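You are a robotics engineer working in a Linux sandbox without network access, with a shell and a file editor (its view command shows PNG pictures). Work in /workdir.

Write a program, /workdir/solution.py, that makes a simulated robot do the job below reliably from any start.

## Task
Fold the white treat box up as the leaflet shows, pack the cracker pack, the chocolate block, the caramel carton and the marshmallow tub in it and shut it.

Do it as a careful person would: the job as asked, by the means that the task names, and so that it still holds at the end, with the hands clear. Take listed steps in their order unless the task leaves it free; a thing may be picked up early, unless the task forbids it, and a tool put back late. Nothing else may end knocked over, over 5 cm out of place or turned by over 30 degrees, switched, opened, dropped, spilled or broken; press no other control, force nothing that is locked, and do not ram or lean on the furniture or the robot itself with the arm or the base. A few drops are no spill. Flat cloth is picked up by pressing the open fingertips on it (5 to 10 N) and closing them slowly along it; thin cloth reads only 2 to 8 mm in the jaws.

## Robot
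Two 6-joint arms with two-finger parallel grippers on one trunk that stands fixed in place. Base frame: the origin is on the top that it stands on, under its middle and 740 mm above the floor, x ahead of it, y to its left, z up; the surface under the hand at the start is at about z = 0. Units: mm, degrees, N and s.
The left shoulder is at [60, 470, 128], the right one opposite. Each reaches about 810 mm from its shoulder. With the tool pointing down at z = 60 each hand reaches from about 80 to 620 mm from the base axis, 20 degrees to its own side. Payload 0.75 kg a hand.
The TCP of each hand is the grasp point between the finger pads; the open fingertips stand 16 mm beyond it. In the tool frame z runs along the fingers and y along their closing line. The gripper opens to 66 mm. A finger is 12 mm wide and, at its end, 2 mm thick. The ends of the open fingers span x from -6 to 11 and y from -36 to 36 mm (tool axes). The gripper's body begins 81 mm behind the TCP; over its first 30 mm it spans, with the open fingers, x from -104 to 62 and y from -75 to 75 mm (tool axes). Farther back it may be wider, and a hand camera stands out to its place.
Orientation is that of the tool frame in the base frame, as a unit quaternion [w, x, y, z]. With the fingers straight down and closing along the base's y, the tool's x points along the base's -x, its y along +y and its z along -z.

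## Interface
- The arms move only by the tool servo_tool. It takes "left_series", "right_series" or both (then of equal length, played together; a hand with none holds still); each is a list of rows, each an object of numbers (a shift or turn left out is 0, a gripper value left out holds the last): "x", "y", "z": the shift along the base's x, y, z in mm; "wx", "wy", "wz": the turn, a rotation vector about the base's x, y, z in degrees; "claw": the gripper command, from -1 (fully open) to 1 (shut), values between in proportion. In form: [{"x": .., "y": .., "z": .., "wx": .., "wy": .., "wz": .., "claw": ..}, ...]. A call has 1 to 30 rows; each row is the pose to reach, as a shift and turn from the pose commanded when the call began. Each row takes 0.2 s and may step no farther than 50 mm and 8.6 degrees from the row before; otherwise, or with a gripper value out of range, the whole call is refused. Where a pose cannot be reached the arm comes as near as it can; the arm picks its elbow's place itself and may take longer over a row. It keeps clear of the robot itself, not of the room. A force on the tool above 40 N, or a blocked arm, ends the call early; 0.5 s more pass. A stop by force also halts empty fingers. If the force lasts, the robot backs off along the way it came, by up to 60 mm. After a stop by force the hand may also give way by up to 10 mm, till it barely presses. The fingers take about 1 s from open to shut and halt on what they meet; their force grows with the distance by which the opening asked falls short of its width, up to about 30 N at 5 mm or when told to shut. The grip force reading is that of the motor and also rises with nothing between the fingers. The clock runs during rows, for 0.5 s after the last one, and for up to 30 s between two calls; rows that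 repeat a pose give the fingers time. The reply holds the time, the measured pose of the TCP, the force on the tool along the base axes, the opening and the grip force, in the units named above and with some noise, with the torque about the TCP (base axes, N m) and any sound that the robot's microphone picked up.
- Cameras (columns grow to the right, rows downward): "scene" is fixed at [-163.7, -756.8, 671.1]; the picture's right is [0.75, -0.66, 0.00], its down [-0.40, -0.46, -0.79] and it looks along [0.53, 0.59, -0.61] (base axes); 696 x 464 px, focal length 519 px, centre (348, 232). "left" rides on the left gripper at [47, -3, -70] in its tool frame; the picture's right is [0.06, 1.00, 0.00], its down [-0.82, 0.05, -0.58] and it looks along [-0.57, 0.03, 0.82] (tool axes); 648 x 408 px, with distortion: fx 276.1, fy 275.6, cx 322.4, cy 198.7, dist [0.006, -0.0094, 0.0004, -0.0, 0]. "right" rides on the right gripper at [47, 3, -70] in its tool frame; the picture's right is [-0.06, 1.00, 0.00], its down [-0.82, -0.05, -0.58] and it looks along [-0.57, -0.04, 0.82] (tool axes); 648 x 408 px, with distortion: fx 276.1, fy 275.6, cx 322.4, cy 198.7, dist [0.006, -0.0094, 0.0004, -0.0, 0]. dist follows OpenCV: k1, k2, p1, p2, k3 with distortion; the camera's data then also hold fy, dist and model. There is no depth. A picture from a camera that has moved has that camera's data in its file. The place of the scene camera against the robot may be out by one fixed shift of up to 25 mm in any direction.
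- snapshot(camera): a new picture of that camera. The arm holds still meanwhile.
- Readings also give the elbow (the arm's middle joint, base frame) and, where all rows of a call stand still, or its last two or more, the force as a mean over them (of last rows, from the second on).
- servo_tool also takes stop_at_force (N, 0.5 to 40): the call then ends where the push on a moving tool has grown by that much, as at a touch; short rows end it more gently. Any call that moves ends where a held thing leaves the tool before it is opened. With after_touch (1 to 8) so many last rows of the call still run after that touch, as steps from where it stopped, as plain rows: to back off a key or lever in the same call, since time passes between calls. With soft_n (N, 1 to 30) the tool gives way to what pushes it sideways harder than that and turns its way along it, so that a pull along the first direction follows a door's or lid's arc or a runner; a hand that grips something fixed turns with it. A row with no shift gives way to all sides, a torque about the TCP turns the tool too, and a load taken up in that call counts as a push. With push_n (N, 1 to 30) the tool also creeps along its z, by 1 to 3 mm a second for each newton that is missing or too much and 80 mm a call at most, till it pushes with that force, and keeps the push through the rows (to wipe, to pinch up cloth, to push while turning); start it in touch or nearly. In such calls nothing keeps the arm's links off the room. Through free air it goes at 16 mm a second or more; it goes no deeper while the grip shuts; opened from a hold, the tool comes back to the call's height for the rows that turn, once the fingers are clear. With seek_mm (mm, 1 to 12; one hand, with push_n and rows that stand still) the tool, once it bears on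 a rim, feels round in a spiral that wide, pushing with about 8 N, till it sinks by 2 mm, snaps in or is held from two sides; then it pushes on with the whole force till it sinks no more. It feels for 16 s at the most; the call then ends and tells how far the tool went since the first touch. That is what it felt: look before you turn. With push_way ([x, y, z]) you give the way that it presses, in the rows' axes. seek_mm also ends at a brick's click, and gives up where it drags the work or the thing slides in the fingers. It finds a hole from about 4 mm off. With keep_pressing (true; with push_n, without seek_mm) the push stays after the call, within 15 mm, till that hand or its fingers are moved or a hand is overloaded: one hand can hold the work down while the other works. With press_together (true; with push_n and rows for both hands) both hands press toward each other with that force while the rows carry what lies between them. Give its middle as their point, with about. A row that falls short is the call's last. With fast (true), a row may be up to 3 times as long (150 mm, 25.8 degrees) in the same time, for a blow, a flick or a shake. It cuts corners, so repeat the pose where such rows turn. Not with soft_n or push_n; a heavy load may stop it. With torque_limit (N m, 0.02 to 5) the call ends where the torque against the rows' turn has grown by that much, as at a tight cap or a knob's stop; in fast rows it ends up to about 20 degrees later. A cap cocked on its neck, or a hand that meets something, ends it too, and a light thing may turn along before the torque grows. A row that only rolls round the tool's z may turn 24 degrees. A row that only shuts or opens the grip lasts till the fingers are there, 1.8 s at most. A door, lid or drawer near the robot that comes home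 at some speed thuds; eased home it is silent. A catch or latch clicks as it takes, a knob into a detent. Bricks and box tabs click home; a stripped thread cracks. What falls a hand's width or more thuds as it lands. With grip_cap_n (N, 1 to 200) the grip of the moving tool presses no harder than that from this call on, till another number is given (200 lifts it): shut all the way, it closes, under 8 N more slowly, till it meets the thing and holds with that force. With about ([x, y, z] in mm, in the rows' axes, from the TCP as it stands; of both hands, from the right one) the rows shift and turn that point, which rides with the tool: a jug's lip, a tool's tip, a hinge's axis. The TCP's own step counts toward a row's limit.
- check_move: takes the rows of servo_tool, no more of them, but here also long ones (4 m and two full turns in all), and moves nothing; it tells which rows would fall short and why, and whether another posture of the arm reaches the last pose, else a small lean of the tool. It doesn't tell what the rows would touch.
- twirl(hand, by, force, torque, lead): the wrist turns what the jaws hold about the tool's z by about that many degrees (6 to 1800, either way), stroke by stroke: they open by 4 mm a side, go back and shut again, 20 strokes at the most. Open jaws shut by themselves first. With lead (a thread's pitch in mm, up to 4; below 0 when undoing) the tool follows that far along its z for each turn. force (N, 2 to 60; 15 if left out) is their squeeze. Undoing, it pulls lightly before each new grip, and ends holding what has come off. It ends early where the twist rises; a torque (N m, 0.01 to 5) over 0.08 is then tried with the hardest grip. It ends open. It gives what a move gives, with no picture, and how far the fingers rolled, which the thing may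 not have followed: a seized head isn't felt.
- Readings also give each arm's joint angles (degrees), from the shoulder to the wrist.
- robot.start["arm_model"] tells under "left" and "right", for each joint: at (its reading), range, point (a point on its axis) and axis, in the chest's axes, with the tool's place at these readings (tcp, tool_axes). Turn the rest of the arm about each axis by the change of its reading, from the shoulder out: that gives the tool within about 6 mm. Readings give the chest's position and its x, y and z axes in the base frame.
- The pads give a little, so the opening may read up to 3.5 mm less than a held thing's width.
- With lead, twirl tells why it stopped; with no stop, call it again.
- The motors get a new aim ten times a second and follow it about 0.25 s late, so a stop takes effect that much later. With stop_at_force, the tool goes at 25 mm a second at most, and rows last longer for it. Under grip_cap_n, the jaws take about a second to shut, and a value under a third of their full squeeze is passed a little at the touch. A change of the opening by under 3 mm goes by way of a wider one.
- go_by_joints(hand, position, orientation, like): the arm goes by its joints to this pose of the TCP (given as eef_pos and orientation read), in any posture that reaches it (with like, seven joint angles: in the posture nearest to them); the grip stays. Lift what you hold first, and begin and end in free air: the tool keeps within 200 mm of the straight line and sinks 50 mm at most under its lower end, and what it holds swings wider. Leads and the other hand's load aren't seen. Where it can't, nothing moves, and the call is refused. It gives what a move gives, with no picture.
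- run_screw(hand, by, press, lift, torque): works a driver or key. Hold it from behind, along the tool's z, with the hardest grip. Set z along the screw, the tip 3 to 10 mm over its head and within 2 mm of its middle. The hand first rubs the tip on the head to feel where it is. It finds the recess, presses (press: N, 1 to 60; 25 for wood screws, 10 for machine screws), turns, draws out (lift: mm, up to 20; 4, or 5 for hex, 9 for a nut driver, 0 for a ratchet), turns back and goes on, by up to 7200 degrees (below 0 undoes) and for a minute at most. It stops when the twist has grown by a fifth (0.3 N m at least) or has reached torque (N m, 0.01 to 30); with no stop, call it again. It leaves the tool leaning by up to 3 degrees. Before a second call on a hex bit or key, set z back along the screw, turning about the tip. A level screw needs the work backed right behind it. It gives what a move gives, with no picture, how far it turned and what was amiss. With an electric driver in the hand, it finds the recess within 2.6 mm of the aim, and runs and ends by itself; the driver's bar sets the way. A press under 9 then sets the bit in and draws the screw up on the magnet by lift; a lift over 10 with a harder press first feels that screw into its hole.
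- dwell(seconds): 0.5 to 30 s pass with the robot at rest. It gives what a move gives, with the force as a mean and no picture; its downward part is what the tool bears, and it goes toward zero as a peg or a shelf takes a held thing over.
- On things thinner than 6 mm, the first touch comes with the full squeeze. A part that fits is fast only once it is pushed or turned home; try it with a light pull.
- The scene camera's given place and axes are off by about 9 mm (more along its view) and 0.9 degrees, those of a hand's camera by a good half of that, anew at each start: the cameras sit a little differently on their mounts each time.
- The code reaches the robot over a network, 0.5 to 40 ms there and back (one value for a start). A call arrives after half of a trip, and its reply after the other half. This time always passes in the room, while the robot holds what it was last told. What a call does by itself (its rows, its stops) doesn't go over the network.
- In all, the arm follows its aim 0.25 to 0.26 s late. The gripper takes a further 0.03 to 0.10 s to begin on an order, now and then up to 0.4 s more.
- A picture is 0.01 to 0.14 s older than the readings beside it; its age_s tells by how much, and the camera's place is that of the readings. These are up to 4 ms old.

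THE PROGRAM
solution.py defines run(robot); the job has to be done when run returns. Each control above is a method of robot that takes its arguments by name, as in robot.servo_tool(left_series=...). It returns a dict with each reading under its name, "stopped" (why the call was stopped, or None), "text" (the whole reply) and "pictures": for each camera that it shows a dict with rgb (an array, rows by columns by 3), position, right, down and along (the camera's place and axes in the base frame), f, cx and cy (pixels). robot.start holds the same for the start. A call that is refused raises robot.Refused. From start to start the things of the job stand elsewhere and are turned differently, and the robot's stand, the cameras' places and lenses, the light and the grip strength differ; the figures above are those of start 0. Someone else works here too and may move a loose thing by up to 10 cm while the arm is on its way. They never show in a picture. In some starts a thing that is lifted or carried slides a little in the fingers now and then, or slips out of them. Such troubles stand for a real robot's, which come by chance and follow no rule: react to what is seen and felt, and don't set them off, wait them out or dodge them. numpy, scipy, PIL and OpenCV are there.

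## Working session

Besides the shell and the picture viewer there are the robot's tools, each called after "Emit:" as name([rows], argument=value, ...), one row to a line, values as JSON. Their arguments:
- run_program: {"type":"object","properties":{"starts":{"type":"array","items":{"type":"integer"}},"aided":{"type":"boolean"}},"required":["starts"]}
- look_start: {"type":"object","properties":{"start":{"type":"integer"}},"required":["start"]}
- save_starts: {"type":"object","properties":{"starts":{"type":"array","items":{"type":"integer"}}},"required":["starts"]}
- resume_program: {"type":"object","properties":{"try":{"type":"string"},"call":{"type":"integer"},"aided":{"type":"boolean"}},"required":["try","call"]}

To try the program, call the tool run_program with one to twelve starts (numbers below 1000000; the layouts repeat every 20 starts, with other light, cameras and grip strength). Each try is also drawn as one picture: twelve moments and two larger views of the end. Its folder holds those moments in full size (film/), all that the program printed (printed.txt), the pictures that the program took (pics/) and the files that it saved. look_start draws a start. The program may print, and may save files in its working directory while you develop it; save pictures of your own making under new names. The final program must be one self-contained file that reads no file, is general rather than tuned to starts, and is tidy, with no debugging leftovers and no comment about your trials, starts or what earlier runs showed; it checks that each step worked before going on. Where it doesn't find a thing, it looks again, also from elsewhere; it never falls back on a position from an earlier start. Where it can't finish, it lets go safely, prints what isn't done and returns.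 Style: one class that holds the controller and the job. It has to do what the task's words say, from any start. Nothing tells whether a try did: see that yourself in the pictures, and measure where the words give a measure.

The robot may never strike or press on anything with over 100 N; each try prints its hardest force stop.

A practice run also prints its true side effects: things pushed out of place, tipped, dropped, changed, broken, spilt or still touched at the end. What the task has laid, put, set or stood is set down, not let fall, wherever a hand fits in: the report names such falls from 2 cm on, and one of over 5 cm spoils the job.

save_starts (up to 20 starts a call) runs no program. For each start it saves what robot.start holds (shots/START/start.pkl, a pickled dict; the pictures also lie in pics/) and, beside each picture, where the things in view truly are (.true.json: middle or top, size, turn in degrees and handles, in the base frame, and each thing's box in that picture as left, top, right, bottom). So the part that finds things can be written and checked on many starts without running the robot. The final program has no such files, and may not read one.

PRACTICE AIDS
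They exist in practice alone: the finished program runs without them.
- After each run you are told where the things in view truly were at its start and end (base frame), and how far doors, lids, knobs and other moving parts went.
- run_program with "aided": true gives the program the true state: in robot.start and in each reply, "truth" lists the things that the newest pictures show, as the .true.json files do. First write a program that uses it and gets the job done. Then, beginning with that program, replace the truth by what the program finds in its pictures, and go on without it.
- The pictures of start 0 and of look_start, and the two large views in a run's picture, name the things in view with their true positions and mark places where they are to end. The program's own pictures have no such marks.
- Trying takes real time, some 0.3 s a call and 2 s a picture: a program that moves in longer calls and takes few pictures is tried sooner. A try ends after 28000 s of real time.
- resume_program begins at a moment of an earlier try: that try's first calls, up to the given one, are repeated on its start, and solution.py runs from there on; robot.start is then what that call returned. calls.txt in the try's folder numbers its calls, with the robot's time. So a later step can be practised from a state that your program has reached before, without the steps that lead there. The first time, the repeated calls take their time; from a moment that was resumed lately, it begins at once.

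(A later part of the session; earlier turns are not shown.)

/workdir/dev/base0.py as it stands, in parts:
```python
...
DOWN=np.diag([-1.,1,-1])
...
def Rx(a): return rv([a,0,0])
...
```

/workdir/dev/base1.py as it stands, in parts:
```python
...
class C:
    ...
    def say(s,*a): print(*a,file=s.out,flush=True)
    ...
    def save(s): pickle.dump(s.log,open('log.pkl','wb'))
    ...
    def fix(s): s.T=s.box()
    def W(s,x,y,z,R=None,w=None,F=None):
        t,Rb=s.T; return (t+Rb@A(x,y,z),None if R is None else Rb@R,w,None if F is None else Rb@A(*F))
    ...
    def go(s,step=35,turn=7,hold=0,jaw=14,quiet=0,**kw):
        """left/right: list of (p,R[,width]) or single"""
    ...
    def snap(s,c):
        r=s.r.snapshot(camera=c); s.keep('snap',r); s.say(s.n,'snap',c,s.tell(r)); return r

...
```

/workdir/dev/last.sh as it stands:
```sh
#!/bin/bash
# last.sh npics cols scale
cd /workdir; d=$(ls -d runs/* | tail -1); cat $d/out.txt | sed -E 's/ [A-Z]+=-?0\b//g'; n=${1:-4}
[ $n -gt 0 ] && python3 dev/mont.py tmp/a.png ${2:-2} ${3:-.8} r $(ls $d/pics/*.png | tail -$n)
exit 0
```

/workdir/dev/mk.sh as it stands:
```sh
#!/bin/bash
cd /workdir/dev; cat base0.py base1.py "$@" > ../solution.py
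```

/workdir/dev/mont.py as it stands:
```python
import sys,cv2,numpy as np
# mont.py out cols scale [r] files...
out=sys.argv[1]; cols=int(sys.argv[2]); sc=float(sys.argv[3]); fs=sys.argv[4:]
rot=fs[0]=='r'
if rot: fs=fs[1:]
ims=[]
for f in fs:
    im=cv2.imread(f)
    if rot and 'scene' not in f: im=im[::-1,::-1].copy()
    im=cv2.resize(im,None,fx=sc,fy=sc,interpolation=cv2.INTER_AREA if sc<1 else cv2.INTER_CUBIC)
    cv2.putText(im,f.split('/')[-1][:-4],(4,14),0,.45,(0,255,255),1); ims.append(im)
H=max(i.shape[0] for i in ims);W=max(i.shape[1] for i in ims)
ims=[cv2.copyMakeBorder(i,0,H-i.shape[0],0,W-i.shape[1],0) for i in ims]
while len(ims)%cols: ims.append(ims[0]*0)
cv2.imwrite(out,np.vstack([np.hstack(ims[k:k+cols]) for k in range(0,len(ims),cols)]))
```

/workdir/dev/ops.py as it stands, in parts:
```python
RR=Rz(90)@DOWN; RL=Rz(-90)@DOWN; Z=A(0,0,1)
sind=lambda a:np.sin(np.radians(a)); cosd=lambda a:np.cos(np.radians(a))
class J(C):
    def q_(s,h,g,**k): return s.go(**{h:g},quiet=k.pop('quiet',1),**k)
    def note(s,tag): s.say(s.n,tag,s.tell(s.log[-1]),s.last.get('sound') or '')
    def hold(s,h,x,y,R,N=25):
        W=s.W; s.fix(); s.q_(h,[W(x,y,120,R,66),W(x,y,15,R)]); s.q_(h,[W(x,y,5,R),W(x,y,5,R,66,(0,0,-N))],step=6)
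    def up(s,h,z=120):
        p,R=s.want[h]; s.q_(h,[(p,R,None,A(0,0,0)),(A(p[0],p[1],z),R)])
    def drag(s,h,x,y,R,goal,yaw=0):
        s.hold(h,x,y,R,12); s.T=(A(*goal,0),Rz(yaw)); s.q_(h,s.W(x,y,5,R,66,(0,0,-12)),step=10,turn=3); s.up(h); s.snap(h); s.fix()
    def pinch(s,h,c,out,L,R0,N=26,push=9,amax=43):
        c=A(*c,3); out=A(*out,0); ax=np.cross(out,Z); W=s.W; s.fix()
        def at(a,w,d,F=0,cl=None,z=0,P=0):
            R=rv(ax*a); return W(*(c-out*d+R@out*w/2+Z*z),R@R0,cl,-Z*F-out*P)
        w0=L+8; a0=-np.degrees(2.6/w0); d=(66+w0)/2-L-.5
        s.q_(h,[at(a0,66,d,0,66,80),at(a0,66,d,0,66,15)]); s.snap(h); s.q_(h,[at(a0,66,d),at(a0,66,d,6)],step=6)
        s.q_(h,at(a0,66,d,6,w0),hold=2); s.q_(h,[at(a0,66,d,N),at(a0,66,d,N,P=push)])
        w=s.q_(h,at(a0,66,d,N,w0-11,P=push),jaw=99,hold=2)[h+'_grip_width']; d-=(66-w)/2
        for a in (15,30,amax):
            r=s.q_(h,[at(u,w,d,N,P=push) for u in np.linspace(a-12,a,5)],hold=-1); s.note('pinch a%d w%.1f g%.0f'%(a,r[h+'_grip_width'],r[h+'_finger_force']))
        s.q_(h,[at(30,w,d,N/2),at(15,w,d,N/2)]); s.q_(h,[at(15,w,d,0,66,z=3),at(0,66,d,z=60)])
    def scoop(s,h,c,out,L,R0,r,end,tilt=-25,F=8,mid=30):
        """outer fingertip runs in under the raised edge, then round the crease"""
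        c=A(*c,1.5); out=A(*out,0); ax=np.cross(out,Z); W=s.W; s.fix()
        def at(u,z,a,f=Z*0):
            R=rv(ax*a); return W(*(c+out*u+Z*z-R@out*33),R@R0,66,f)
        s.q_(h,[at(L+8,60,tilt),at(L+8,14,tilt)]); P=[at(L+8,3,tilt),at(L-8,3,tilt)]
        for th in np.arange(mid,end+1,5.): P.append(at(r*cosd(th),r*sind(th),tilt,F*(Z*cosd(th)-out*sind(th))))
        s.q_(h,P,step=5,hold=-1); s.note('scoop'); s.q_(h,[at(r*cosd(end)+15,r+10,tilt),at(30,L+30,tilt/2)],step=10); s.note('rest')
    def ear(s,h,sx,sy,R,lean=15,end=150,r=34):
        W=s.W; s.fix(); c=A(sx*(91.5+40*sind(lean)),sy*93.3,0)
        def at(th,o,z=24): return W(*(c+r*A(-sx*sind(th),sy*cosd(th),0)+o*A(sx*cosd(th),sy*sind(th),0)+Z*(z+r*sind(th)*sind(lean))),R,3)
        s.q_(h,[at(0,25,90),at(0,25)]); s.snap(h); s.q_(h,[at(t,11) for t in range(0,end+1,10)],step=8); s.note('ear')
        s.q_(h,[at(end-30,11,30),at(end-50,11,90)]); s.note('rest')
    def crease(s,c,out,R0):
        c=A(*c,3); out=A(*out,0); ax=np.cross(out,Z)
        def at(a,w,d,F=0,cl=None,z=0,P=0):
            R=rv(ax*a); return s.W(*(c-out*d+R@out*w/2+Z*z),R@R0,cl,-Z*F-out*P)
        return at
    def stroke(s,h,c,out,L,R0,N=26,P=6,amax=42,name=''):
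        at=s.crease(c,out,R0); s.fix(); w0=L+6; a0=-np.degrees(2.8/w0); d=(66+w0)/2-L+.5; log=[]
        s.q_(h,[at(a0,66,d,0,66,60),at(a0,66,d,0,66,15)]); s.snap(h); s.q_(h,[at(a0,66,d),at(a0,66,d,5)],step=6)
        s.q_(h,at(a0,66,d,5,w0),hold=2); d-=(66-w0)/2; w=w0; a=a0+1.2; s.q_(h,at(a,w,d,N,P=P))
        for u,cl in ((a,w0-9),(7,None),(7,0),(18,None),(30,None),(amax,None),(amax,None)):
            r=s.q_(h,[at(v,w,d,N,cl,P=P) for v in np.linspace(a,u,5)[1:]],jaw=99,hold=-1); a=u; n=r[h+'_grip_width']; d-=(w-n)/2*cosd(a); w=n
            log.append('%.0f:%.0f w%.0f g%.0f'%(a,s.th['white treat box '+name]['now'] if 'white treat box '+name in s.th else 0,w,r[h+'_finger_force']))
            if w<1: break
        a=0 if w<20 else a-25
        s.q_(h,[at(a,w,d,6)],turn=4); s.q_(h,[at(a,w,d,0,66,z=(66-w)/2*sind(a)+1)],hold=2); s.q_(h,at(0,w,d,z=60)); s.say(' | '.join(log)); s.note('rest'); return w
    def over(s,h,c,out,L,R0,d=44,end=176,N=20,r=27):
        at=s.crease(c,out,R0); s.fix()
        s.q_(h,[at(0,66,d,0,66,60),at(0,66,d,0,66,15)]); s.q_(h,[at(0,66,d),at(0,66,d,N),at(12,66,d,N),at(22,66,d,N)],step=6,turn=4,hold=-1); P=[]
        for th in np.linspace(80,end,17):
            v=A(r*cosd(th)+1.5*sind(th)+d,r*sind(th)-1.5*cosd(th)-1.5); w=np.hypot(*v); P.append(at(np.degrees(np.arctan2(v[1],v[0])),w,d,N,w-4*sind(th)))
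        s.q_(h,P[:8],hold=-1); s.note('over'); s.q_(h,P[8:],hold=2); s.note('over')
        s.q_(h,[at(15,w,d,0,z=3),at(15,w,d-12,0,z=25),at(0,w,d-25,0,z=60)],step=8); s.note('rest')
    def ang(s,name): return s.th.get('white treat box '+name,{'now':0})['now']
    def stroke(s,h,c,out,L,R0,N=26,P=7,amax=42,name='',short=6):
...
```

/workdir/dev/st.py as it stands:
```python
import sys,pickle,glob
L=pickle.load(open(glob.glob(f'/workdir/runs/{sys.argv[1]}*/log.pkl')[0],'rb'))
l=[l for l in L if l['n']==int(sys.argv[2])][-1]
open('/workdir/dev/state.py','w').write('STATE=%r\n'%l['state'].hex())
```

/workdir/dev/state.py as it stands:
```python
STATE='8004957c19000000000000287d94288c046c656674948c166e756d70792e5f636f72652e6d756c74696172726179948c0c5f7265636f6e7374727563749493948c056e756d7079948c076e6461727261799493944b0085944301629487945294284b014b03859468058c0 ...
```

```bash
cd /workdir/dev; python3 - <<'E'
s=open('ops.py').read()
a=s.index("    def pinch("); b=s.index("    def scoop(")
s=s[:a]+s[b:]
a=s.index("    def stroke("); b=s.index("    def over(")
s=s[:a]+s[b:]
a=s.index("    def stroke(")
s=s[:a]+'''    def stroke(s,h,c,out,L,R0,N=20,P=6,amax=40,name='',short=5.5):
        at=s.crease(c,out,R0); s.fix(); s.q_(h,at(0,66,10,0,66,60)); s.snap(h); s.fix(); th0=s.ang(name)
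        def chord(th): return A(L*cosd(th)+1.5*sind(th)+d,L*sind(th)-1.5*cosd(th)-1.5)
        flat=th0<4; w0=57 if flat else 60; d=w0-L*cosd(th0); log=[]
        def tell(r): log.append('%.0f w%.1f g%.0f N%.0f'%(s.ang(name),r[h+'_grip_width'],r[h+'_finger_force'],r[h+'_force'][2])); return r
        if flat:
            s.q_(h,[at(-5,66,d+5,z=15)]); s.q_(h,[at(-5,66,d+5,z=2.7),at(-5,66,d+5,3,z=2.7)],step=6)
            s.q_(h,at(-5,59,d+4,3,59,z=2.2),hold=1); s.q_(h,at(-5,59,d+4,N,z=2.2)); d+=2
            r=tell(s.q_(h,[at(a,w0,d,N,np.interp(a,[-5,-1],[58,48]),z=max(0,-w0*sind(a)-3),P=np.interp(a,[-5,-2],[0,P])) for a in np.linspace(-5,0,11)],hold=-1)); a0=-3.5
        else:
            a0=-1.5; s.q_(h,[at(a0,66,d,z=15)]); s.q_(h,[at(a0,66,d),at(a0,66,d,N)],step=6); r=tell(s.q_(h,at(a0,w0,d,N,w0-short,P=P),jaw=4,hold=1))
        if th0<25: d=r[h+'_grip_width']-L*cosd(th0)+.5
        hh=chord(th0)@[-sind(a0),cosd(a0)]; path=[]; a=0; w=w0
        for th in np.arange(th0+6,131,3):
            v=chord(th); n=np.hypot(*v); u=np.degrees(np.arctan2(v[1],v[0])-np.arcsin(min(hh/n,.8)))
            if u>amax and th-amax<34: break
            u=min(u,amax); path.append((u,v@[cosd(u),sind(u)]-1))
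        for part in np.array_split(path,2):
            if r['stopped']: break
            r=tell(s.q_(h,[at(a,w,d,N,w-short,P=P) for a,w in part],hold=-1)); a,w=part[-1]
        s.q_(h,[at(a-12,w,d,6,z=1),at(5,66,d,0,66,z=3)],jaw=8); s.q_(h,at(0,66,10,0,66,z=60)); s.note(' | '.join(log)+' rest %.0f'%s.ang(name))
    def fold(s,h,name,c,o,L,R):
        s.say('#',name)
        for k in range(6):
            s.stroke(h,c,o,L,R,name=name)
            if s.ang(name)>58: return
        raise Exception('not folded')
'''
open('ops.py','w').write(s)
E
cat > e9.py <<'E'
def run(robot):
    b=J(robot); W=b.W
    try:
        HL=Rx(-30)@RL; HR=Rx(30)@RR
        b.go(left=W(0,280,150,HL,66),right=W(0,-20,150,RR,66),quiet=1)
        b.drag('right',0,-20,RR,(275,-75))
        b.fold('right','left side',(91.5,20),(1,0),47.8,RR); b.fold('right','right side',(-91.5,40),(-1,0),47.8,RR)
        b.hold('right',0,-80,HR,15); b.q_('left',W(0,160,120,RL,3))
        for sx in (1,-1): b.ear('left',sx,1,Rx(-10)@RL,lean=18)
        b.snap('scene'); b.snap('right')
    finally: b.save()
E
./mk.sh ops.py e9.py; python3 dry.py 10 2>&1| tail -1
```

```text
Exception: not folded
```

Emit:
run_program(starts=[10], aided=true)

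```text
start 10: the program ran to its end; ended at 148 s after 86 calls; force stops 2, the hardest at 41 N; side effects: treat box is still touched; picture: runs/022_start10/film.png
truly, at the start (base frame, mm): white treat box middle [231.0, -58.0, 2.0], turned 179.0 degrees; cracker pack middle [262.0, 212.0, 15.0], turned -36.0 degrees; white treat box inside top [231.0, -59.0, 3.0], turned 179.0 degrees; chocolate block middle [365.0, 211.0, 10.0], turned -32.0 degrees; caramel carton middle [356.0, 350.0, 15.0], turned -102.0 degrees; marshmallow tub middle [55.0, 145.0, 18.0], turned 95.0 degrees; white treat box lid flap middle [228.0, -405.0, 2.0], turned to 0.0 degrees (shut 90.0, open 0.0); white treat box left lid wing middle [335.0, -298.0, 2.0], turned to 0.0 degrees (shut 90.0, open 0.0); coconut collar middle [350.0, 440.0, 15.0], turned -90.0 degrees; top shoot middle [460.0, 477.0, 29.0], turned -90.0 degrees; large trunk ring middle [375.0, 545.0, 8.0], turned -90.0 degrees; white treat box lid middle [229.0, -294.0, 2.0], turned to 0.0 degrees (shut 90.0, open 0.0); small coconut middle [460.0, 529.0, 21.0], turned -90.0 degrees; medium trunk ring middle [290.0, 545.0, 8.0], turned -90.0 degrees; palm crown middle [230.0, 440.0, 13.0], turned -90.0 degrees; small coconut middle [460.0, 581.0, 21.0], turned -90.0 degrees
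truly, at the end (base frame, mm): white treat box middle [241.0, -70.0, 1.0], turned 179.0 degrees; cracker pack middle [262.0, 212.0, 15.0], turned -36.0 degrees; white treat box inside top [241.0, -72.0, 3.0], turned 179.0 degrees; chocolate block middle [365.0, 211.0, 10.0], turned -32.0 degrees; caramel carton middle [356.0, 350.0, 15.0], turned -102.0 degrees; marshmallow tub middle [55.0, 145.0, 18.0], turned 95.0 degrees; white treat box back wall middle [239.0, -191.0, 2.0], turned to 0.6 degrees (shut 90.0, open 0.0); white treat box right front ear middle [166.0, 33.0, 35.0], turned to 73.1 degrees (shut 90.0, open 0.0); white treat box left back ear middle [341.0, -193.0, 23.0], turned to -0.3 degrees (shut 90.0, open 0.0); white treat box right back ear middle [136.0, -189.0, 23.0], turned to -0.0 degrees (shut 90.0, open 0.0); white treat box front wall middle [243.0, 50.0, 2.0], turned to 0.1 degrees (shut 90.0, open 0.0); white treat box left side middle [343.0, -72.0, 23.0], turned to 62.7 degrees (shut 90.0, open 0.0); white treat box wall top middle [244.0, 78.0, 2.0], turned to -0.1 degrees (shut 90.0, open 0.0); white treat box right side middle [139.0, -68.0, 23.0], turned to 63.6 degrees (shut 90.0, open 0.0); white treat box lid middle [236.0, -307.0, 2.0], turned to -0.6 degrees (shut 90.0, open 0.0); white treat box inner wall middle [244.0, 105.0, 2.0], turned to -0.1 degrees (shut 90.0, open 0.0)
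truly, parts that move: white treat box lid flap turns from 90 (shut) to 0 (open) degrees: 0 at the start, 0 to 0 on the way, 0 at the end; white treat box left lid wing turns from 90 (shut) to 0 (open) degrees: 0 at the start, 0 to 0.1 on the way, 0.1 at the end; white treat box lid turns from 90 (shut) to 0 (open) degrees: 0 at the start, -0.6 to 0 on the way, -0.6 at the end; white treat box back wall turns from 90 (shut) to 0 (open) degrees: -0 at the start, -0 to 0.6 on the way, 0.6 at the end; white treat box inner wall turns from 90 (shut) to 0 (open) degrees: 0 at the start, -0.1 to 0 on the way, -0.1 at the end; white treat box left side turns from 90 (shut) to 0 (open) degrees: 0 at the start, 0 to 122.4 on the way, 62.7 at the end; white treat box right side turns from 90 (shut) to 0 (open) degrees: 0 at the start, -0.1 to 133.3 on the way, 63.6 at the end; white treat box wall top turns from 90 (shut) to 0 (open) degrees: -0 at the start, -0.1 to -0 on the way, -0.1 at the end
```

```bash
cd /workdir; dev/last.sh 2 2 .8 | grep -v -e snap 
```

```text
# left side
17 3 w53.2 g12 N16 | 25 w50.7 g8 N18 | 8 w45.8 g0 N17 rest 8 box [257, -66, 2] 178 t0 LS=8 
24 R [108.2 20.2 21.5] off [ 2.2 -1.3 1.6] F[ 0 -1 1] w47.5 g0 | box [251, -68, 2] 178 t0 LS=23 stopped in row 8 (right hand): the held thing left the tool; the commanded pose is now t
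26 9 w59.5 g12 N21 | 34 w52.9 g3 N17 | 23 w47.5 g0 N1 rest 23 box [250, -68, 2] 178 t0  
33 R [110.1 21. 21.2] off [19.4 -0.3 14.2] F[ 1 -3 4] w51.3 g0 | box [241, -70, 2] 179 t0 LS=37 stopped in row 16 (right hand):  at 41 N (the read
35 24 w58.2 g9 N24 | 77 w43.9 g6 N26 | 37 w51.3 g0 N4 rest 28 box [238, -71, 2] 179 t0 LS=28 
42 R [79.5 19.1 9.4] off [ 0.6 -0.9 2.2] F[ 0 -2 2] w17.5 g0 | box [238, -71, 2] 179 t0 LS=122 stopped in row 13 (right hand):  at 40 N (the read
44 35 w55.6 g2 N30 | 88 w43.3 g0 N30 | 122 w17.5 g0 N2 rest 66 box [223, -74, 2] -179 t0 LS=66 
# right side
55 4 w53.8 g15 N18 | 26 w51.5 g9 N18 | 13 w46.0 g0 N16 rest 13 box [224, -74, 2] -179 t0 RS=13 
62 R [-109.5 37. 20.6] off [-5. -2.7 1.1] F[3 4 1] w45.9 g0 | box [229, -75, 2] -179 t0 RS=26 stopped in row 8 (right hand): the held thing left the tool; the commanded pose is now t
64 13 w58.2 g10 N11 | 39 w53.7 g9 N17 | 26 w45.9 g0 N1 rest 26 box [232, -73, 2] -180 t0  
73 27 w60.0 g15 N24 | 86 w41.9 g0 N26 | 133 w9.7 g4 N27 rest 68 box [239, -73, 2] 179 t0 RS=68 
79 ear box [241, -71, 1] 179 t0 LFE=143 
80 rest box [241, -71, 1] 179 t0 LS=63 LFE=73 
83 ear box [241, -70, 1] 179 t0 RFE=144 
84 rest box [241, -70, 1] 179 t0 RS=64 RFE=73 
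```

View /workdir/tmp/a.png

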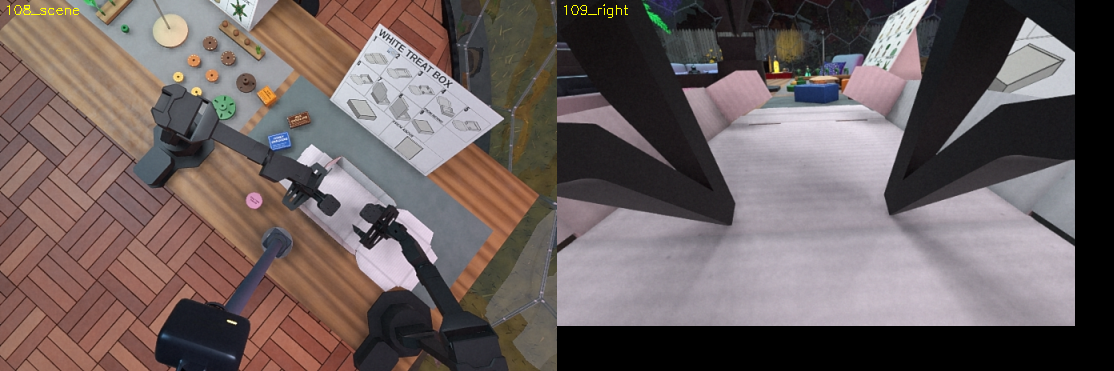

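```bash
cd /workdir/dev; python3 st.py 022 84; cat >> ops.py <<'E'
    def roll(s,h,R,sq=35):
        W=s.W; s.fix(); e=lambda a:A(0,cosd(a),sind(a))
        def at(f,b,w=None,F=0,o=1.5,z=0):
            T=A(0,96.5,1.5+z)+47.9*e(f)+6.9*e(f+b/2)+sq*e(f+b)+o*e(f+b-90); w=w or min(50,99-T[1])
            return W(*(T+A(0,w/2,0)),R,w,F*e(f+b+90))
        s.q_(h,[at(40,10,50,z=60),at(35,10,50)]); s.snap(h)
        s.q_(h,[at(f,10+(f-40)*.6,50,4) for f in range(40,95,6)],hold=-1); s.note('up')
        for bs in (range(48,95,6),range(96,125,6),range(126,155,6),range(156,181,6)):
            s.q_(h,[at(92,b,50 if b<100 else None,8 if b<130 else 4) for b in bs],hold=-1,quiet=0)
        s.q_(h,(s.want[h][0],R,0),hold=3,quiet=0); s.note('shut'); s.snap('right')
        s.q_(h,(s.want[h][0],R,40,Z*0),hold=2); s.up(h); s.note('rest'); s.snap('right')
E
cat > e9.py <<'E'
def run(robot):
    b=J(robot,STATE); W=b.W
    try:
        HL=Rx(-30)@RL; HR=Rx(30)@RR
        b.up('right',40); b.q_('left',W(0,170,120,DOWN,66))
        b.stroke('left',(0,147),(0,1),50.3,DOWN,name='inner wall',short=7)
        b.hold('right',0,-80,HR,20)
        b.scoop('left',(0,96.5),(0,1),100.8,DOWN,86,96,tilt=-35,F=4,mid=11); b.snap('right')
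        b.up('left',150); b.roll('left',DOWN)
    finally: b.save()
E
./mk.sh state.py ops.py e9.py; python3 dry.py 10 022 84 2>&1| tail
```

```text
dry ok
```

Emit:
resume_program(try="022_start10", call=84, aided=true)

```text
start 10: the program ran to its end; ended at 205 s after 33 calls; force stops 2, the hardest at 41 N; side effects: treat box is still touched; picture: runs/023_start10/film.png
truly, at the start (base frame, mm): white treat box middle [231.0, -58.0, 2.0], turned 179.0 degrees; cracker pack middle [262.0, 212.0, 15.0], turned -36.0 degrees; white treat box inside top [231.0, -59.0, 3.0], turned 179.0 degrees; chocolate block middle [365.0, 211.0, 10.0], turned -32.0 degrees; caramel carton middle [356.0, 350.0, 15.0], turned -102.0 degrees; marshmallow tub middle [55.0, 145.0, 18.0], turned 95.0 degrees; white treat box lid flap middle [228.0, -405.0, 2.0], turned to 0.0 degrees (shut 90.0, open 0.0); white treat box left lid wing middle [335.0, -298.0, 2.0], turned to 0.0 degrees (shut 90.0, open 0.0); coconut collar middle [350.0, 440.0, 15.0], turned -90.0 degrees; top shoot middle [460.0, 477.0, 29.0], turned -90.0 degrees; large trunk ring middle [375.0, 545.0, 8.0], turned -90.0 degrees; white treat box lid middle [229.0, -294.0, 2.0], turned to 0.0 degrees (shut 90.0, open 0.0); small coconut middle [460.0, 529.0, 21.0], turned -90.0 degrees; medium trunk ring middle [290.0, 545.0, 8.0], turned -90.0 degrees; palm crown middle [230.0, 440.0, 13.0], turned -90.0 degrees; small coconut middle [460.0, 581.0, 21.0], turned -90.0 degrees
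truly, at the end (base frame, mm): white treat box middle [242.0, -71.0, 1.0], turned 178.0 degrees; cracker pack middle [262.0, 212.0, 15.0], turned -36.0 degrees; white treat box inside top [242.0, -73.0, 3.0], turned 178.0 degrees; chocolate block middle [365.0, 211.0, 10.0], turned -32.0 degrees; caramel carton middle [356.0, 350.0, 15.0], turned -102.0 degrees; marshmallow tub middle [55.0, 145.0, 18.0], turned 95.0 degrees; white treat box back wall middle [238.0, -192.0, 2.0], turned to 0.5 degrees (shut 90.0, open 0.0); white treat box left back ear middle [341.0, -194.0, 23.0], turned to -0.3 degrees (shut 90.0, open 0.0); white treat box right back ear middle [136.0, -188.0, 23.0], turned to -0.0 degrees (shut 90.0, open 0.0); white treat box inner wall middle [247.0, 91.0, 44.0], turned to 9.8 degrees (shut 90.0, open 0.0); white treat box wall top middle [247.0, 70.0, 27.0], turned to 0.4 degrees (shut 90.0, open 0.0); white treat box front wall middle [246.0, 46.0, 14.0], turned to 29.9 degrees (shut 90.0, open 0.0); white treat box right front ear middle [168.0, 33.0, 35.0], turned to 73.1 degrees (shut 90.0, open 0.0); white treat box left front ear middle [323.0, 28.0, 36.0], turned to 72.9 degrees (shut 90.0, open 0.0); white treat box left side middle [345.0, -74.0, 23.0], turned to 62.3 degrees (shut 90.0, open 0.0); white treat box right side middle [140.0, -68.0, 23.0], turned to 63.6 degrees (shut 90.0, open 0.0)
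truly, parts that move: white treat box lid flap turns from 90 (shut) to 0 (open) degrees: 0 at the start, 0 to 0 on the way, 0 at the end; white treat box left lid wing turns from 90 (shut) to 0 (open) degrees: 0 at the start, 0 to 0.1 on the way, 0.1 at the end; white treat box lid turns from 90 (shut) to 0 (open) degrees: 0 at the start, -0.6 to 0 on the way, -0.5 at the end; white treat box back wall turns from 90 (shut) to 0 (open) degrees: -0 at the start, -0 to 3.1 on the way, 0.5 at the end; white treat box inner wall turns from 90 (shut) to 0 (open) degrees: 0 at the start, -0.1 to 20.1 on the way, 9.8 at the end; white treat box left side turns from 90 (shut) to 0 (open) degrees: 0 at the start, 0 to 122.4 on the way, 62.3 at the end; white treat box right side turns from 90 (shut) to 0 (open) degrees: 0 at the start, -0.1 to 133.3 on the way, 63.6 at the end; white treat box wall top turns from 90 (shut) to 0 (open) degrees: -0 at the start, -0.1 to 9.2 on the way, 0.4 at the end
```

```bash
cd /workdir; dev/last.sh 3 3 .6 | grep -v -e snap 
```

```text
97 1 w51.1 g7 N22 | 14 w48.7 g15 N17 | 8 w41.4 g0 N15 rest 8 box [240, -74, 2] 179 t0 IW=8 
102 scoop box [242, -71, 2] 178 t0 LFE=88 RFE=88 FW=86 WT=7 IW=18 
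103 rest box [242, -71, 1] 178 t0 RFE=73 FW=40 WT=1 IW=10 
108 up box [242, -71, 1] 178 t0  
109 L [-3.2 84.4 45. ] off [-3.2 4.7 -9.4] F[1 0 4] w50.5 g0 | box [242, -71, 1] 178 t0  
110 L [-2.6 85.5 25.7] off [-2.6 6.9 -9.6] F[-1 -2 4] w40.5 g0 | box [242, -71, 1] 178 t0  
111 L [-1. 89.9 12. ] off [-1. 5.2 -8.8] F[ 3 -11 -2] w29.0 g0 | box [242, -71, 1] 178 t0  
112 L [-0.1 97.3 12. ] off [ 0.1 4. -2.1] F[ 5 -15 -3] w11.0 g0 | box [242, -71, 1] 178 t0  
113 L [ 0.2 97.4 12.2] off [ 0.4 4.1 -1.9] F[ 2 -5 -1] w0.0 g19 | box [242, -71, 1] 178 t0  
113 shut box [242, -71, 1] 178 t0  
116 rest box [242, -71, 1] 178 t0 FW=30 
```

View /workdir/tmp/a.png

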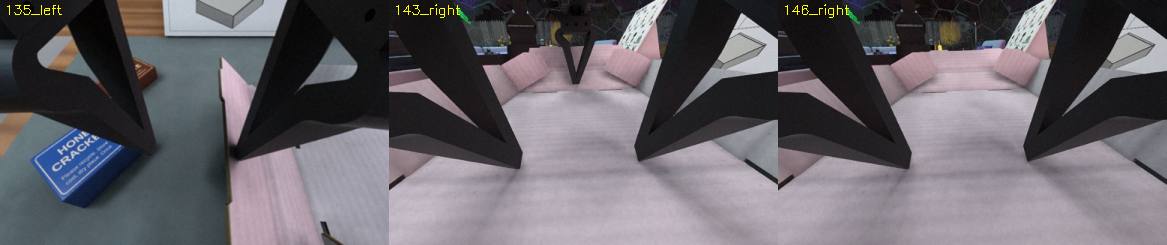

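```bash
cd /workdir/dev; python3 st.py 023 99; python3 - <<'E'
s=open('ops.py').read()
s=s.replace("s.q_(h,[at(40,10,50,z=60),at(35,10,50)]); s.snap(h)","s.q_(h,[at(45,40,50,z=50,o=25),at(45,40,50,o=25,z=-3)]); s.snap(h)").replace("[at(f,10+(f-40)*.6,50,4) for f in range(40,95,6)]","[at(f,42,50,4) for f in range(46,95,6)]")
s+='''    def front(s,h,R0,sq=32):
        W=s.W; s.fix(); e=lambda a:A(0,cosd(a),sind(a))
        def tip(T,a,F=Z*0): return W(*(T-e(a)*33),Rx(a)@R0,66,F)
        def at(f,b,a,F): return tip(A(0,96.5,1.5)+47.9*e(f)+6.9*e(f+b/2)+sq*e(f+b)+1.5*e(f+b-90),a,F*e(f+b+90))
        s.q_(h,[tip(A(0,208,60),-35),tip(A(0,208,14),-35)])
        s.q_(h,[tip(A(0,208,3),-35),tip(A(0,192,3),-35)]+[at(f,20,-35,3) for f in range(6,92,5)],step=9,hold=-1); s.note('front')
        s.q_(h,[at(93,b,-35+(b-20)*.3,7) for b in range(26,111,6)],hold=-1); s.note('curl')
        s.q_(h,[at(85,70,-10,0),at(60,45,-10,0),tip(A(0,150,100),-5),tip(A(0,160,140),0)],step=10); s.note('rest')
'''
open('ops.py','w').write(s)
E
cat > e9.py <<'E'
def run(robot):
    b=J(robot,STATE); W=b.W
    try:
        b.front('left',DOWN); b.snap('right')
        b.roll('left',DOWN)
    finally: b.save()
E
./mk.sh state.py ops.py e9.py; python3 dry.py 10 023 99 2>&1| tail; sed -n '97,101p' ../runs/023_start10/calls.txt | cut -c1-100
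```

```text
102 {'gap': 4}
dry ok
97 168.9 s servo_tool
98 170.9 s servo_tool
99 172.8 s servo_tool
100 175.2 s servo_tool
101 181.7 s servo_tool
```

Emit:
resume_program(try="023_start10", call=99, aided=true)

```text
start 10: the program ran to its end; ended at 204 s after 17 calls; force stops 1, the hardest at 47 N; side effects: treat box is still touched; picture: runs/024_start10/film.png
truly, at the start (base frame, mm): white treat box middle [231.0, -58.0, 2.0], turned 179.0 degrees; cracker pack middle [262.0, 212.0, 15.0], turned -36.0 degrees; white treat box inside top [231.0, -59.0, 3.0], turned 179.0 degrees; chocolate block middle [365.0, 211.0, 10.0], turned -32.0 degrees; caramel carton middle [356.0, 350.0, 15.0], turned -102.0 degrees; marshmallow tub middle [55.0, 145.0, 18.0], turned 95.0 degrees; white treat box lid flap middle [228.0, -405.0, 2.0], turned to 0.0 degrees (shut 90.0, open 0.0); white treat box left lid wing middle [335.0, -298.0, 2.0], turned to 0.0 degrees (shut 90.0, open 0.0); coconut collar middle [350.0, 440.0, 15.0], turned -90.0 degrees; top shoot middle [460.0, 477.0, 29.0], turned -90.0 degrees; large trunk ring middle [375.0, 545.0, 8.0], turned -90.0 degrees; white treat box lid middle [229.0, -294.0, 2.0], turned to 0.0 degrees (shut 90.0, open 0.0); small coconut middle [460.0, 529.0, 21.0], turned -90.0 degrees; medium trunk ring middle [290.0, 545.0, 8.0], turned -90.0 degrees; palm crown middle [230.0, 440.0, 13.0], turned -90.0 degrees; small coconut middle [460.0, 581.0, 21.0], turned -90.0 degrees
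truly, at the end (base frame, mm): white treat box middle [242.0, -71.0, 2.0], turned 178.0 degrees; cracker pack middle [262.0, 212.0, 15.0], turned -36.0 degrees; white treat box inside top [242.0, -73.0, 3.0], turned 178.0 degrees; chocolate block middle [365.0, 211.0, 10.0], turned -32.0 degrees; caramel carton middle [356.0, 350.0, 15.0], turned -102.0 degrees; marshmallow tub middle [55.0, 145.0, 18.0], turned 95.0 degrees; white treat box back wall middle [238.0, -192.0, 2.0], turned to 0.3 degrees (shut 90.0, open 0.0); white treat box inner wall middle [246.0, 49.0, 72.0], turned to 16.4 degrees (shut 90.0, open 0.0); white treat box wall top middle [246.0, 53.0, 45.0], turned to 26.3 degrees (shut 90.0, open 0.0); white treat box left back ear middle [339.0, -194.0, 23.0], turned to -0.3 degrees (shut 90.0, open 0.0); white treat box right back ear middle [138.0, -188.0, 24.0], turned to -0.0 degrees (shut 90.0, open 0.0); white treat box front wall middle [245.0, 39.0, 22.0], turned to 56.4 degrees (shut 90.0, open 0.0); white treat box right front ear middle [172.0, 30.0, 34.0], turned to 78.9 degrees (shut 90.0, open 0.0); white treat box left front ear middle [320.0, 26.0, 35.0], turned to 78.5 degrees (shut 90.0, open 0.0); white treat box left side middle [343.0, -74.0, 24.0], turned to 66.2 degrees (shut 90.0, open 0.0); white treat box right side middle [142.0, -68.0, 24.0], turned to 68.5 degrees (shut 90.0, open 0.0)
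truly, parts that move: white treat box lid flap turns from 90 (shut) to 0 (open) degrees: 0 at the start, 0 to 0 on the way, 0 at the end; white treat box left lid wing turns from 90 (shut) to 0 (open) degrees: 0 at the start, 0 to 0 on the way, 0 at the end; white treat box lid turns from 90 (shut) to 0 (open) degrees: 0 at the start, -0.6 to 0 on the way, -0.3 at the end; white treat box back wall turns from 90 (shut) to 0 (open) degrees: 0.6 at the start, 0 to 0.6 on the way, 0.3 at the end; white treat box right front ear turns from 90 (shut) to 0 (open) degrees: 73.1 at the start, 72.9 to 139.6 on the way, 78.9 at the end; white treat box left back ear turns from 90 (shut) to 0 (open) degrees: -0.3 at the start, -0.3 to -0.3 on the way, -0.3 at the end; white treat box right back ear turns from 90 (shut) to 0 (open) degrees: -0 at the start, -0 to -0 on the way, -0 at the end; white treat box front wall turns from 90 (shut) to 0 (open) degrees: 0.1 at the start, -0.2 to 104.1 on the way, 56.4 at the end
```

```bash
cd /workdir; dev/last.sh 4 2 .7 | grep -v -e snap 
```

```text
101 front box [242, -71, 1] 178 t0 LS=62 RS=64 LFE=90 RFE=90 FW=87 WT=8 IW=18 
102 curl box [242, -71, 1] 178 t0 LS=68 RS=68 LFE=140 RFE=140 FW=104 WT=35 IW=30 
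103 rest box [242, -71, 1] 178 t0 LS=64 RS=65 RFE=76 FW=54 WT=16 IW=13 
107 up box [242, -71, 1] 178 t0 LFE=108 RFE=107 FW=96 WT=21 IW=16 
108 L [-1.2 78.7 61.7] off [-1.2 -1.1 7.4] F[ 1 -4 21] w49.9 g0 | box [242, -71, 1] 178 t0 LS=71 RS=70 LFE=130 RFE=133 FW=101 WT=36 IW=30 
109 L [-1.3 73.4 58.8] off [-1.3 -5.3 23.4] F[-4 6 30] w40.2 g0 | box [242, -71, 1] 178 t0 LFE=134 IW=32 
110 L [-1.2 67.4 57.3] off [ -1.2 -17.3 36.6] F[ 3 -15 34] w29.4 g2 | box [242, -71, 1] 178 t0 LS=73 RS=72 RFE=137 IW=34 
111 L [-1.3 72.1 56.7] off [ -1.3 -21.2 42.6] F[ 4 -20 30] w11.9 g1 | box [242, -71, 1] 178 t0 FW=96 WT=47 IW=32 
112 L [-1.3 74.4 55.4] off [ -1.3 -18.9 41.3] F[-3 -2 28] w0.0 g20 | box [242, -71, 1] 178 t0 LS=76 RS=76 LFE=138 WT=52 IW=26 
112 shut box [242, -71, 1] 178 t0  
114 L [-1.5 81.4 55. ] off [ -1.5 -12. 40.9] F[0 0 3] w32.2 g0 | box [242, -71, 2] 178 t0 LFE=136 stopped in row 3 (left hand):  at 47 N (the readin
115 rest box [242, -71, 2] 178 t0 LS=66 RS=68 LFE=78 RFE=79 FW=56 WT=26 IW=16 
```

View /workdir/tmp/a.png

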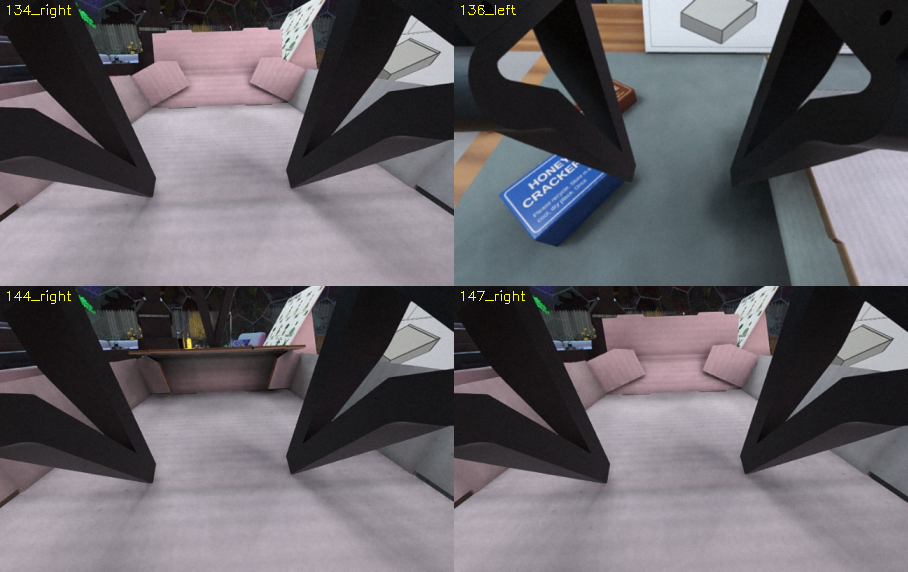

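```bash
cd /workdir/dev; python3 st.py 022 73; cat >> ops.py <<'E'
    def over(s,h,c,out,L,R0,d0=38,end=176,N=18,r=28):
        at=s.crease(c,out,R0); s.fix(); d=d0
        s.q_(h,[at(0,66,d,0,66,65)]); s.snap(h); s.fix(); s.q_(h,at(0,66,d,0,66,15),step=15); s.q_(h,[at(0,66,d),at(0,66,d,N),at(12,66,d,N),at(24,64,d,N,62)],step=6,turn=4,hold=-1); P=[]
        for th in np.linspace(80,end,20):
            d=np.interp(th,[138,165],[d0,max(d0,L+7)]); z=np.interp(th,[135,145],[0,2])
            v=A(r*cosd(th)+1.5*sind(th)+d,r*sind(th)-1.5*cosd(th)-1.5-z); w=np.hypot(*v); P.append(at(np.degrees(np.arctan2(v[1],v[0])),w,d,N,w-4*sind(th),z))
        s.q_(h,P[:12],hold=-1); s.note('over'); s.q_(h,P[12:],hold=2); s.note('over')
        s.q_(h,[at(0,w,d,0,z=14),at(0,w,d-12,0,z=32),at(0,w,d-25,0,z=65)],step=8); s.note('rest')
E
cat > e9.py <<'E'
def run(robot):
    b=J(robot,STATE); W=b.W
    try:
        HL=Rx(-30)@RL; HR=Rx(30)@RR
        b.over('right',(-91.5,40),(-1,0),47.8,RR); b.over('right',(91.5,20),(1,0),47.8,RR)
        b.hold('right',0,-80,HR,15); b.q_('left',W(0,160,120,RL,3))
        for sx in (1,-1): b.ear('left',sx,1,Rx(-10)@RL,lean=0,end=155)
        b.up('right',40); b.q_('left',W(0,170,120,DOWN,66))
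        b.stroke('left',(0,147),(0,1),50.3,DOWN,name='inner wall',short=7)
        b.hold('right',0,-115,HR,20)
        b.front('left',DOWN); b.snap('right')
        b.roll('left',DOWN)
    finally: b.save()
E
./mk.sh state.py ops.py e9.py; python3 dry.py 10 022 73 2>&1| tail
```

```text
78 {'z': 6}
85 {'z': 5}
dry ok
```

Emit:
resume_program(try="022_start10", call=73, aided=true)

```text
start 10: the program ran to its end; ended at 229 s after 57 calls; force stops 5, the hardest at 41 N; side effects: none; picture: runs/025_start10/film.png
truly, at the start (base frame, mm): white treat box middle [231.0, -58.0, 2.0], turned 179.0 degrees; cracker pack middle [262.0, 212.0, 15.0], turned -36.0 degrees; white treat box inside top [231.0, -59.0, 3.0], turned 179.0 degrees; chocolate block middle [365.0, 211.0, 10.0], turned -32.0 degrees; caramel carton middle [356.0, 350.0, 15.0], turned -102.0 degrees; marshmallow tub middle [55.0, 145.0, 18.0], turned 95.0 degrees; white treat box lid flap middle [228.0, -405.0, 2.0], turned to 0.0 degrees (shut 90.0, open 0.0); white treat box left lid wing middle [335.0, -298.0, 2.0], turned to 0.0 degrees (shut 90.0, open 0.0); coconut collar middle [350.0, 440.0, 15.0], turned -90.0 degrees; top shoot middle [460.0, 477.0, 29.0], turned -90.0 degrees; large trunk ring middle [375.0, 545.0, 8.0], turned -90.0 degrees; white treat box lid middle [229.0, -294.0, 2.0], turned to 0.0 degrees (shut 90.0, open 0.0); small coconut middle [460.0, 529.0, 21.0], turned -90.0 degrees; medium trunk ring middle [290.0, 545.0, 8.0], turned -90.0 degrees; palm crown middle [230.0, 440.0, 13.0], turned -90.0 degrees; small coconut middle [460.0, 581.0, 21.0], turned -90.0 degrees
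truly, at the end (base frame, mm): white treat box middle [274.0, -105.0, 2.0], turned 172.0 degrees; cracker pack middle [262.0, 212.0, 15.0], turned -36.0 degrees; white treat box inside top [274.0, -107.0, 4.0], turned 172.0 degrees; chocolate block middle [365.0, 211.0, 10.0], turned -32.0 degrees; caramel carton middle [356.0, 350.0, 15.0], turned -102.0 degrees; marshmallow tub middle [55.0, 145.0, 18.0], turned 95.0 degrees; white treat box back wall middle [257.0, -224.0, 2.0], turned to -1.0 degrees (shut 90.0, open 0.0); white treat box left back ear middle [357.0, -238.0, 25.0], turned to -0.0 degrees (shut 90.0, open 0.0); white treat box right back ear middle [155.0, -209.0, 23.0], turned to 1.4 degrees (shut 90.0, open 0.0); white treat box lid middle [241.0, -339.0, 7.0], turned to 4.3 degrees (shut 90.0, open 0.0); white treat box front wall middle [291.0, 15.0, 2.0], turned to -0.9 degrees (shut 90.0, open 0.0); white treat box wall top middle [295.0, 42.0, 2.0], turned to 0.6 degrees (shut 90.0, open 0.0); white treat box left side middle [373.0, -119.0, 25.0], turned to 69.0 degrees (shut 90.0, open 0.0); white treat box left front ear middle [390.0, 2.0, 25.0], turned to 1.3 degrees (shut 90.0, open 0.0); white treat box inner wall middle [299.0, 68.0, 8.0], turned to 15.2 degrees (shut 90.0, open 0.0); white treat box left lid wing middle [346.0, -357.0, 7.0], turned to 0.2 degrees (shut 90.0, open 0.0)
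truly, parts that move: white treat box lid flap turns from 90 (shut) to 0 (open) degrees: 0 at the start, 0 to 0 on the way, 0 at the end; white treat box left lid wing turns from 90 (shut) to 0 (open) degrees: 0 at the start, 0 to 0.2 on the way, 0.2 at the end; white treat box lid turns from 90 (shut) to 0 (open) degrees: 0 at the start, -0.4 to 15.2 on the way, 4.3 at the end; white treat box back wall turns from 90 (shut) to 0 (open) degrees: -0 at the start, -1 to 3.6 on the way, -1 at the end; white treat box inner wall turns from 90 (shut) to 0 (open) degrees: 0 at the start, -0.1 to 36.8 on the way, 15.2 at the end; white treat box left side turns from 90 (shut) to 0 (open) degrees: 0 at the start, 0 to 131.8 on the way, 69 at the end; white treat box right side turns from 90 (shut) to 0 (open) degrees: 0 at the start, -0.1 to 134 on the way, 59.4 at the end; white treat box wall top turns from 90 (shut) to 0 (open) degrees: -0 at the start, -0.1 to 9.1 on the way, 0.6 at the end
```

```bash
cd /workdir; dev/last.sh 2 2 .7 | grep -v -e snap 
```

```text
78 R [-63.1 37.3 13.6] off [ 0.1 -2.4 1. ] F[-2 -2 2] w27.2 g0 | box [239, -73, 2] 179 t0 RS=134 stopped in row 13 (right hand): the held thing left the tool; the commanded pose is now 
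78 over box [239, -73, 2] 179 t0  
79 R [-77.5 38.9 16.5] off [-19. -1.6 11.5] F[ -7 -11 3] w20.4 g0 | box [247, -74, 2] 179 t0 RS=121 stopped in row 2 (right hand): the held thing left the tool; the commanded pose is now t
79 over box [247, -74, 2] 179 t0  
80 rest box [275, -79, 2] 175 t0 RS=75 
85 over box [275, -79, 2] 175 t0 LS=132 
86 over box [268, -82, 2] 175 t0 LS=92 
87 rest box [243, -81, 2] 179 t0 LS=73 
93 ear box [244, -78, 2] 178 t0 LS=116 LFE=3 
94 rest box [243, -78, 1] 179 t0 LS=73 
97 L [-90.7 99. 22.2] off [-16.9 27.1 -1.8] F[ 0 -7 5] w0.6 g0 | box [251, -82, 4] 178 t2 RS=111 RFE=22 FW=-8 WT=3 IW=3 stopped in row 16 (left hand):  at 40 N (the readi
97 ear box [251, -82, 4] 178 t2  
98 rest box [273, -95, 2] 171 t0 RS=75 RFE=8 FW=-1 WT=1 
111 2 w50.8 g10 N24 | 17 w48.4 g14 N22 | 37 w47.2 g11 N22 rest 14 box [272, -100, 2] 171 t0 IW=14 
115 L [ 5. 179.6 20.6] off [ 5.1 122. -85. ] F[ 2 -2 -2] w65.5 g0 | box [272, -101, 2] 170 t0  stopped in row 5 (left hand):  at 40 N (the readin
115 front box [272, -101, 2] 170 t0  
116 L [11.7 97.3 74. ] off [21.3 59. 27.5] F[ 9 -12 -3] w65.7 g0 | box [278, -115, 46] 169 t19 LS=69 FW=2 WT=4 IW=20 BW=4 LID=15 stopped in row 7 (right hand):  at 40 N (the readi
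116 curl box [278, -115, 46] 169 t19  
117 rest box [274, -105, 2] 172 t0 RS=59 FW=-1 IW=15 BW=-1 LID=4 
121 up box [274, -105, 2] 172 t0  
122 L [-3.2 82.9 47.9] off [-3.2 3.2 -6.5] F[-5 11 -1] w50.4 g0 | box [274, -105, 2] 172 t0  
123 L [-0.6 85.9 30.8] off [-0.6 7.2 -4.6] F[-2 2 3] w41.0 g0 | box [274, -105, 2] 172 t0  
124 L [ 0.5 89.2 22.7] off [0.4 4.4 2. ] F[ 9 -19 -2] w28.5 g0 | box [274, -105, 2] 172 t0  
125 L [ 2.6 98. 18.2] off [2.5 4.6 4.1] F[ 8 -18 -2] w11.5 g0 | box [274, -105, 2] 172 t0  
126 L [ 2.7 99.3 18.8] off [2.6 5.9 4.7] F[ 0 0 -1] w0.0 g20 | box [274, -105, 2] 172 t0  
126 shut box [274, -105, 2] 172 t0  
129 rest box [274, -105, 2] 172 t0  
```

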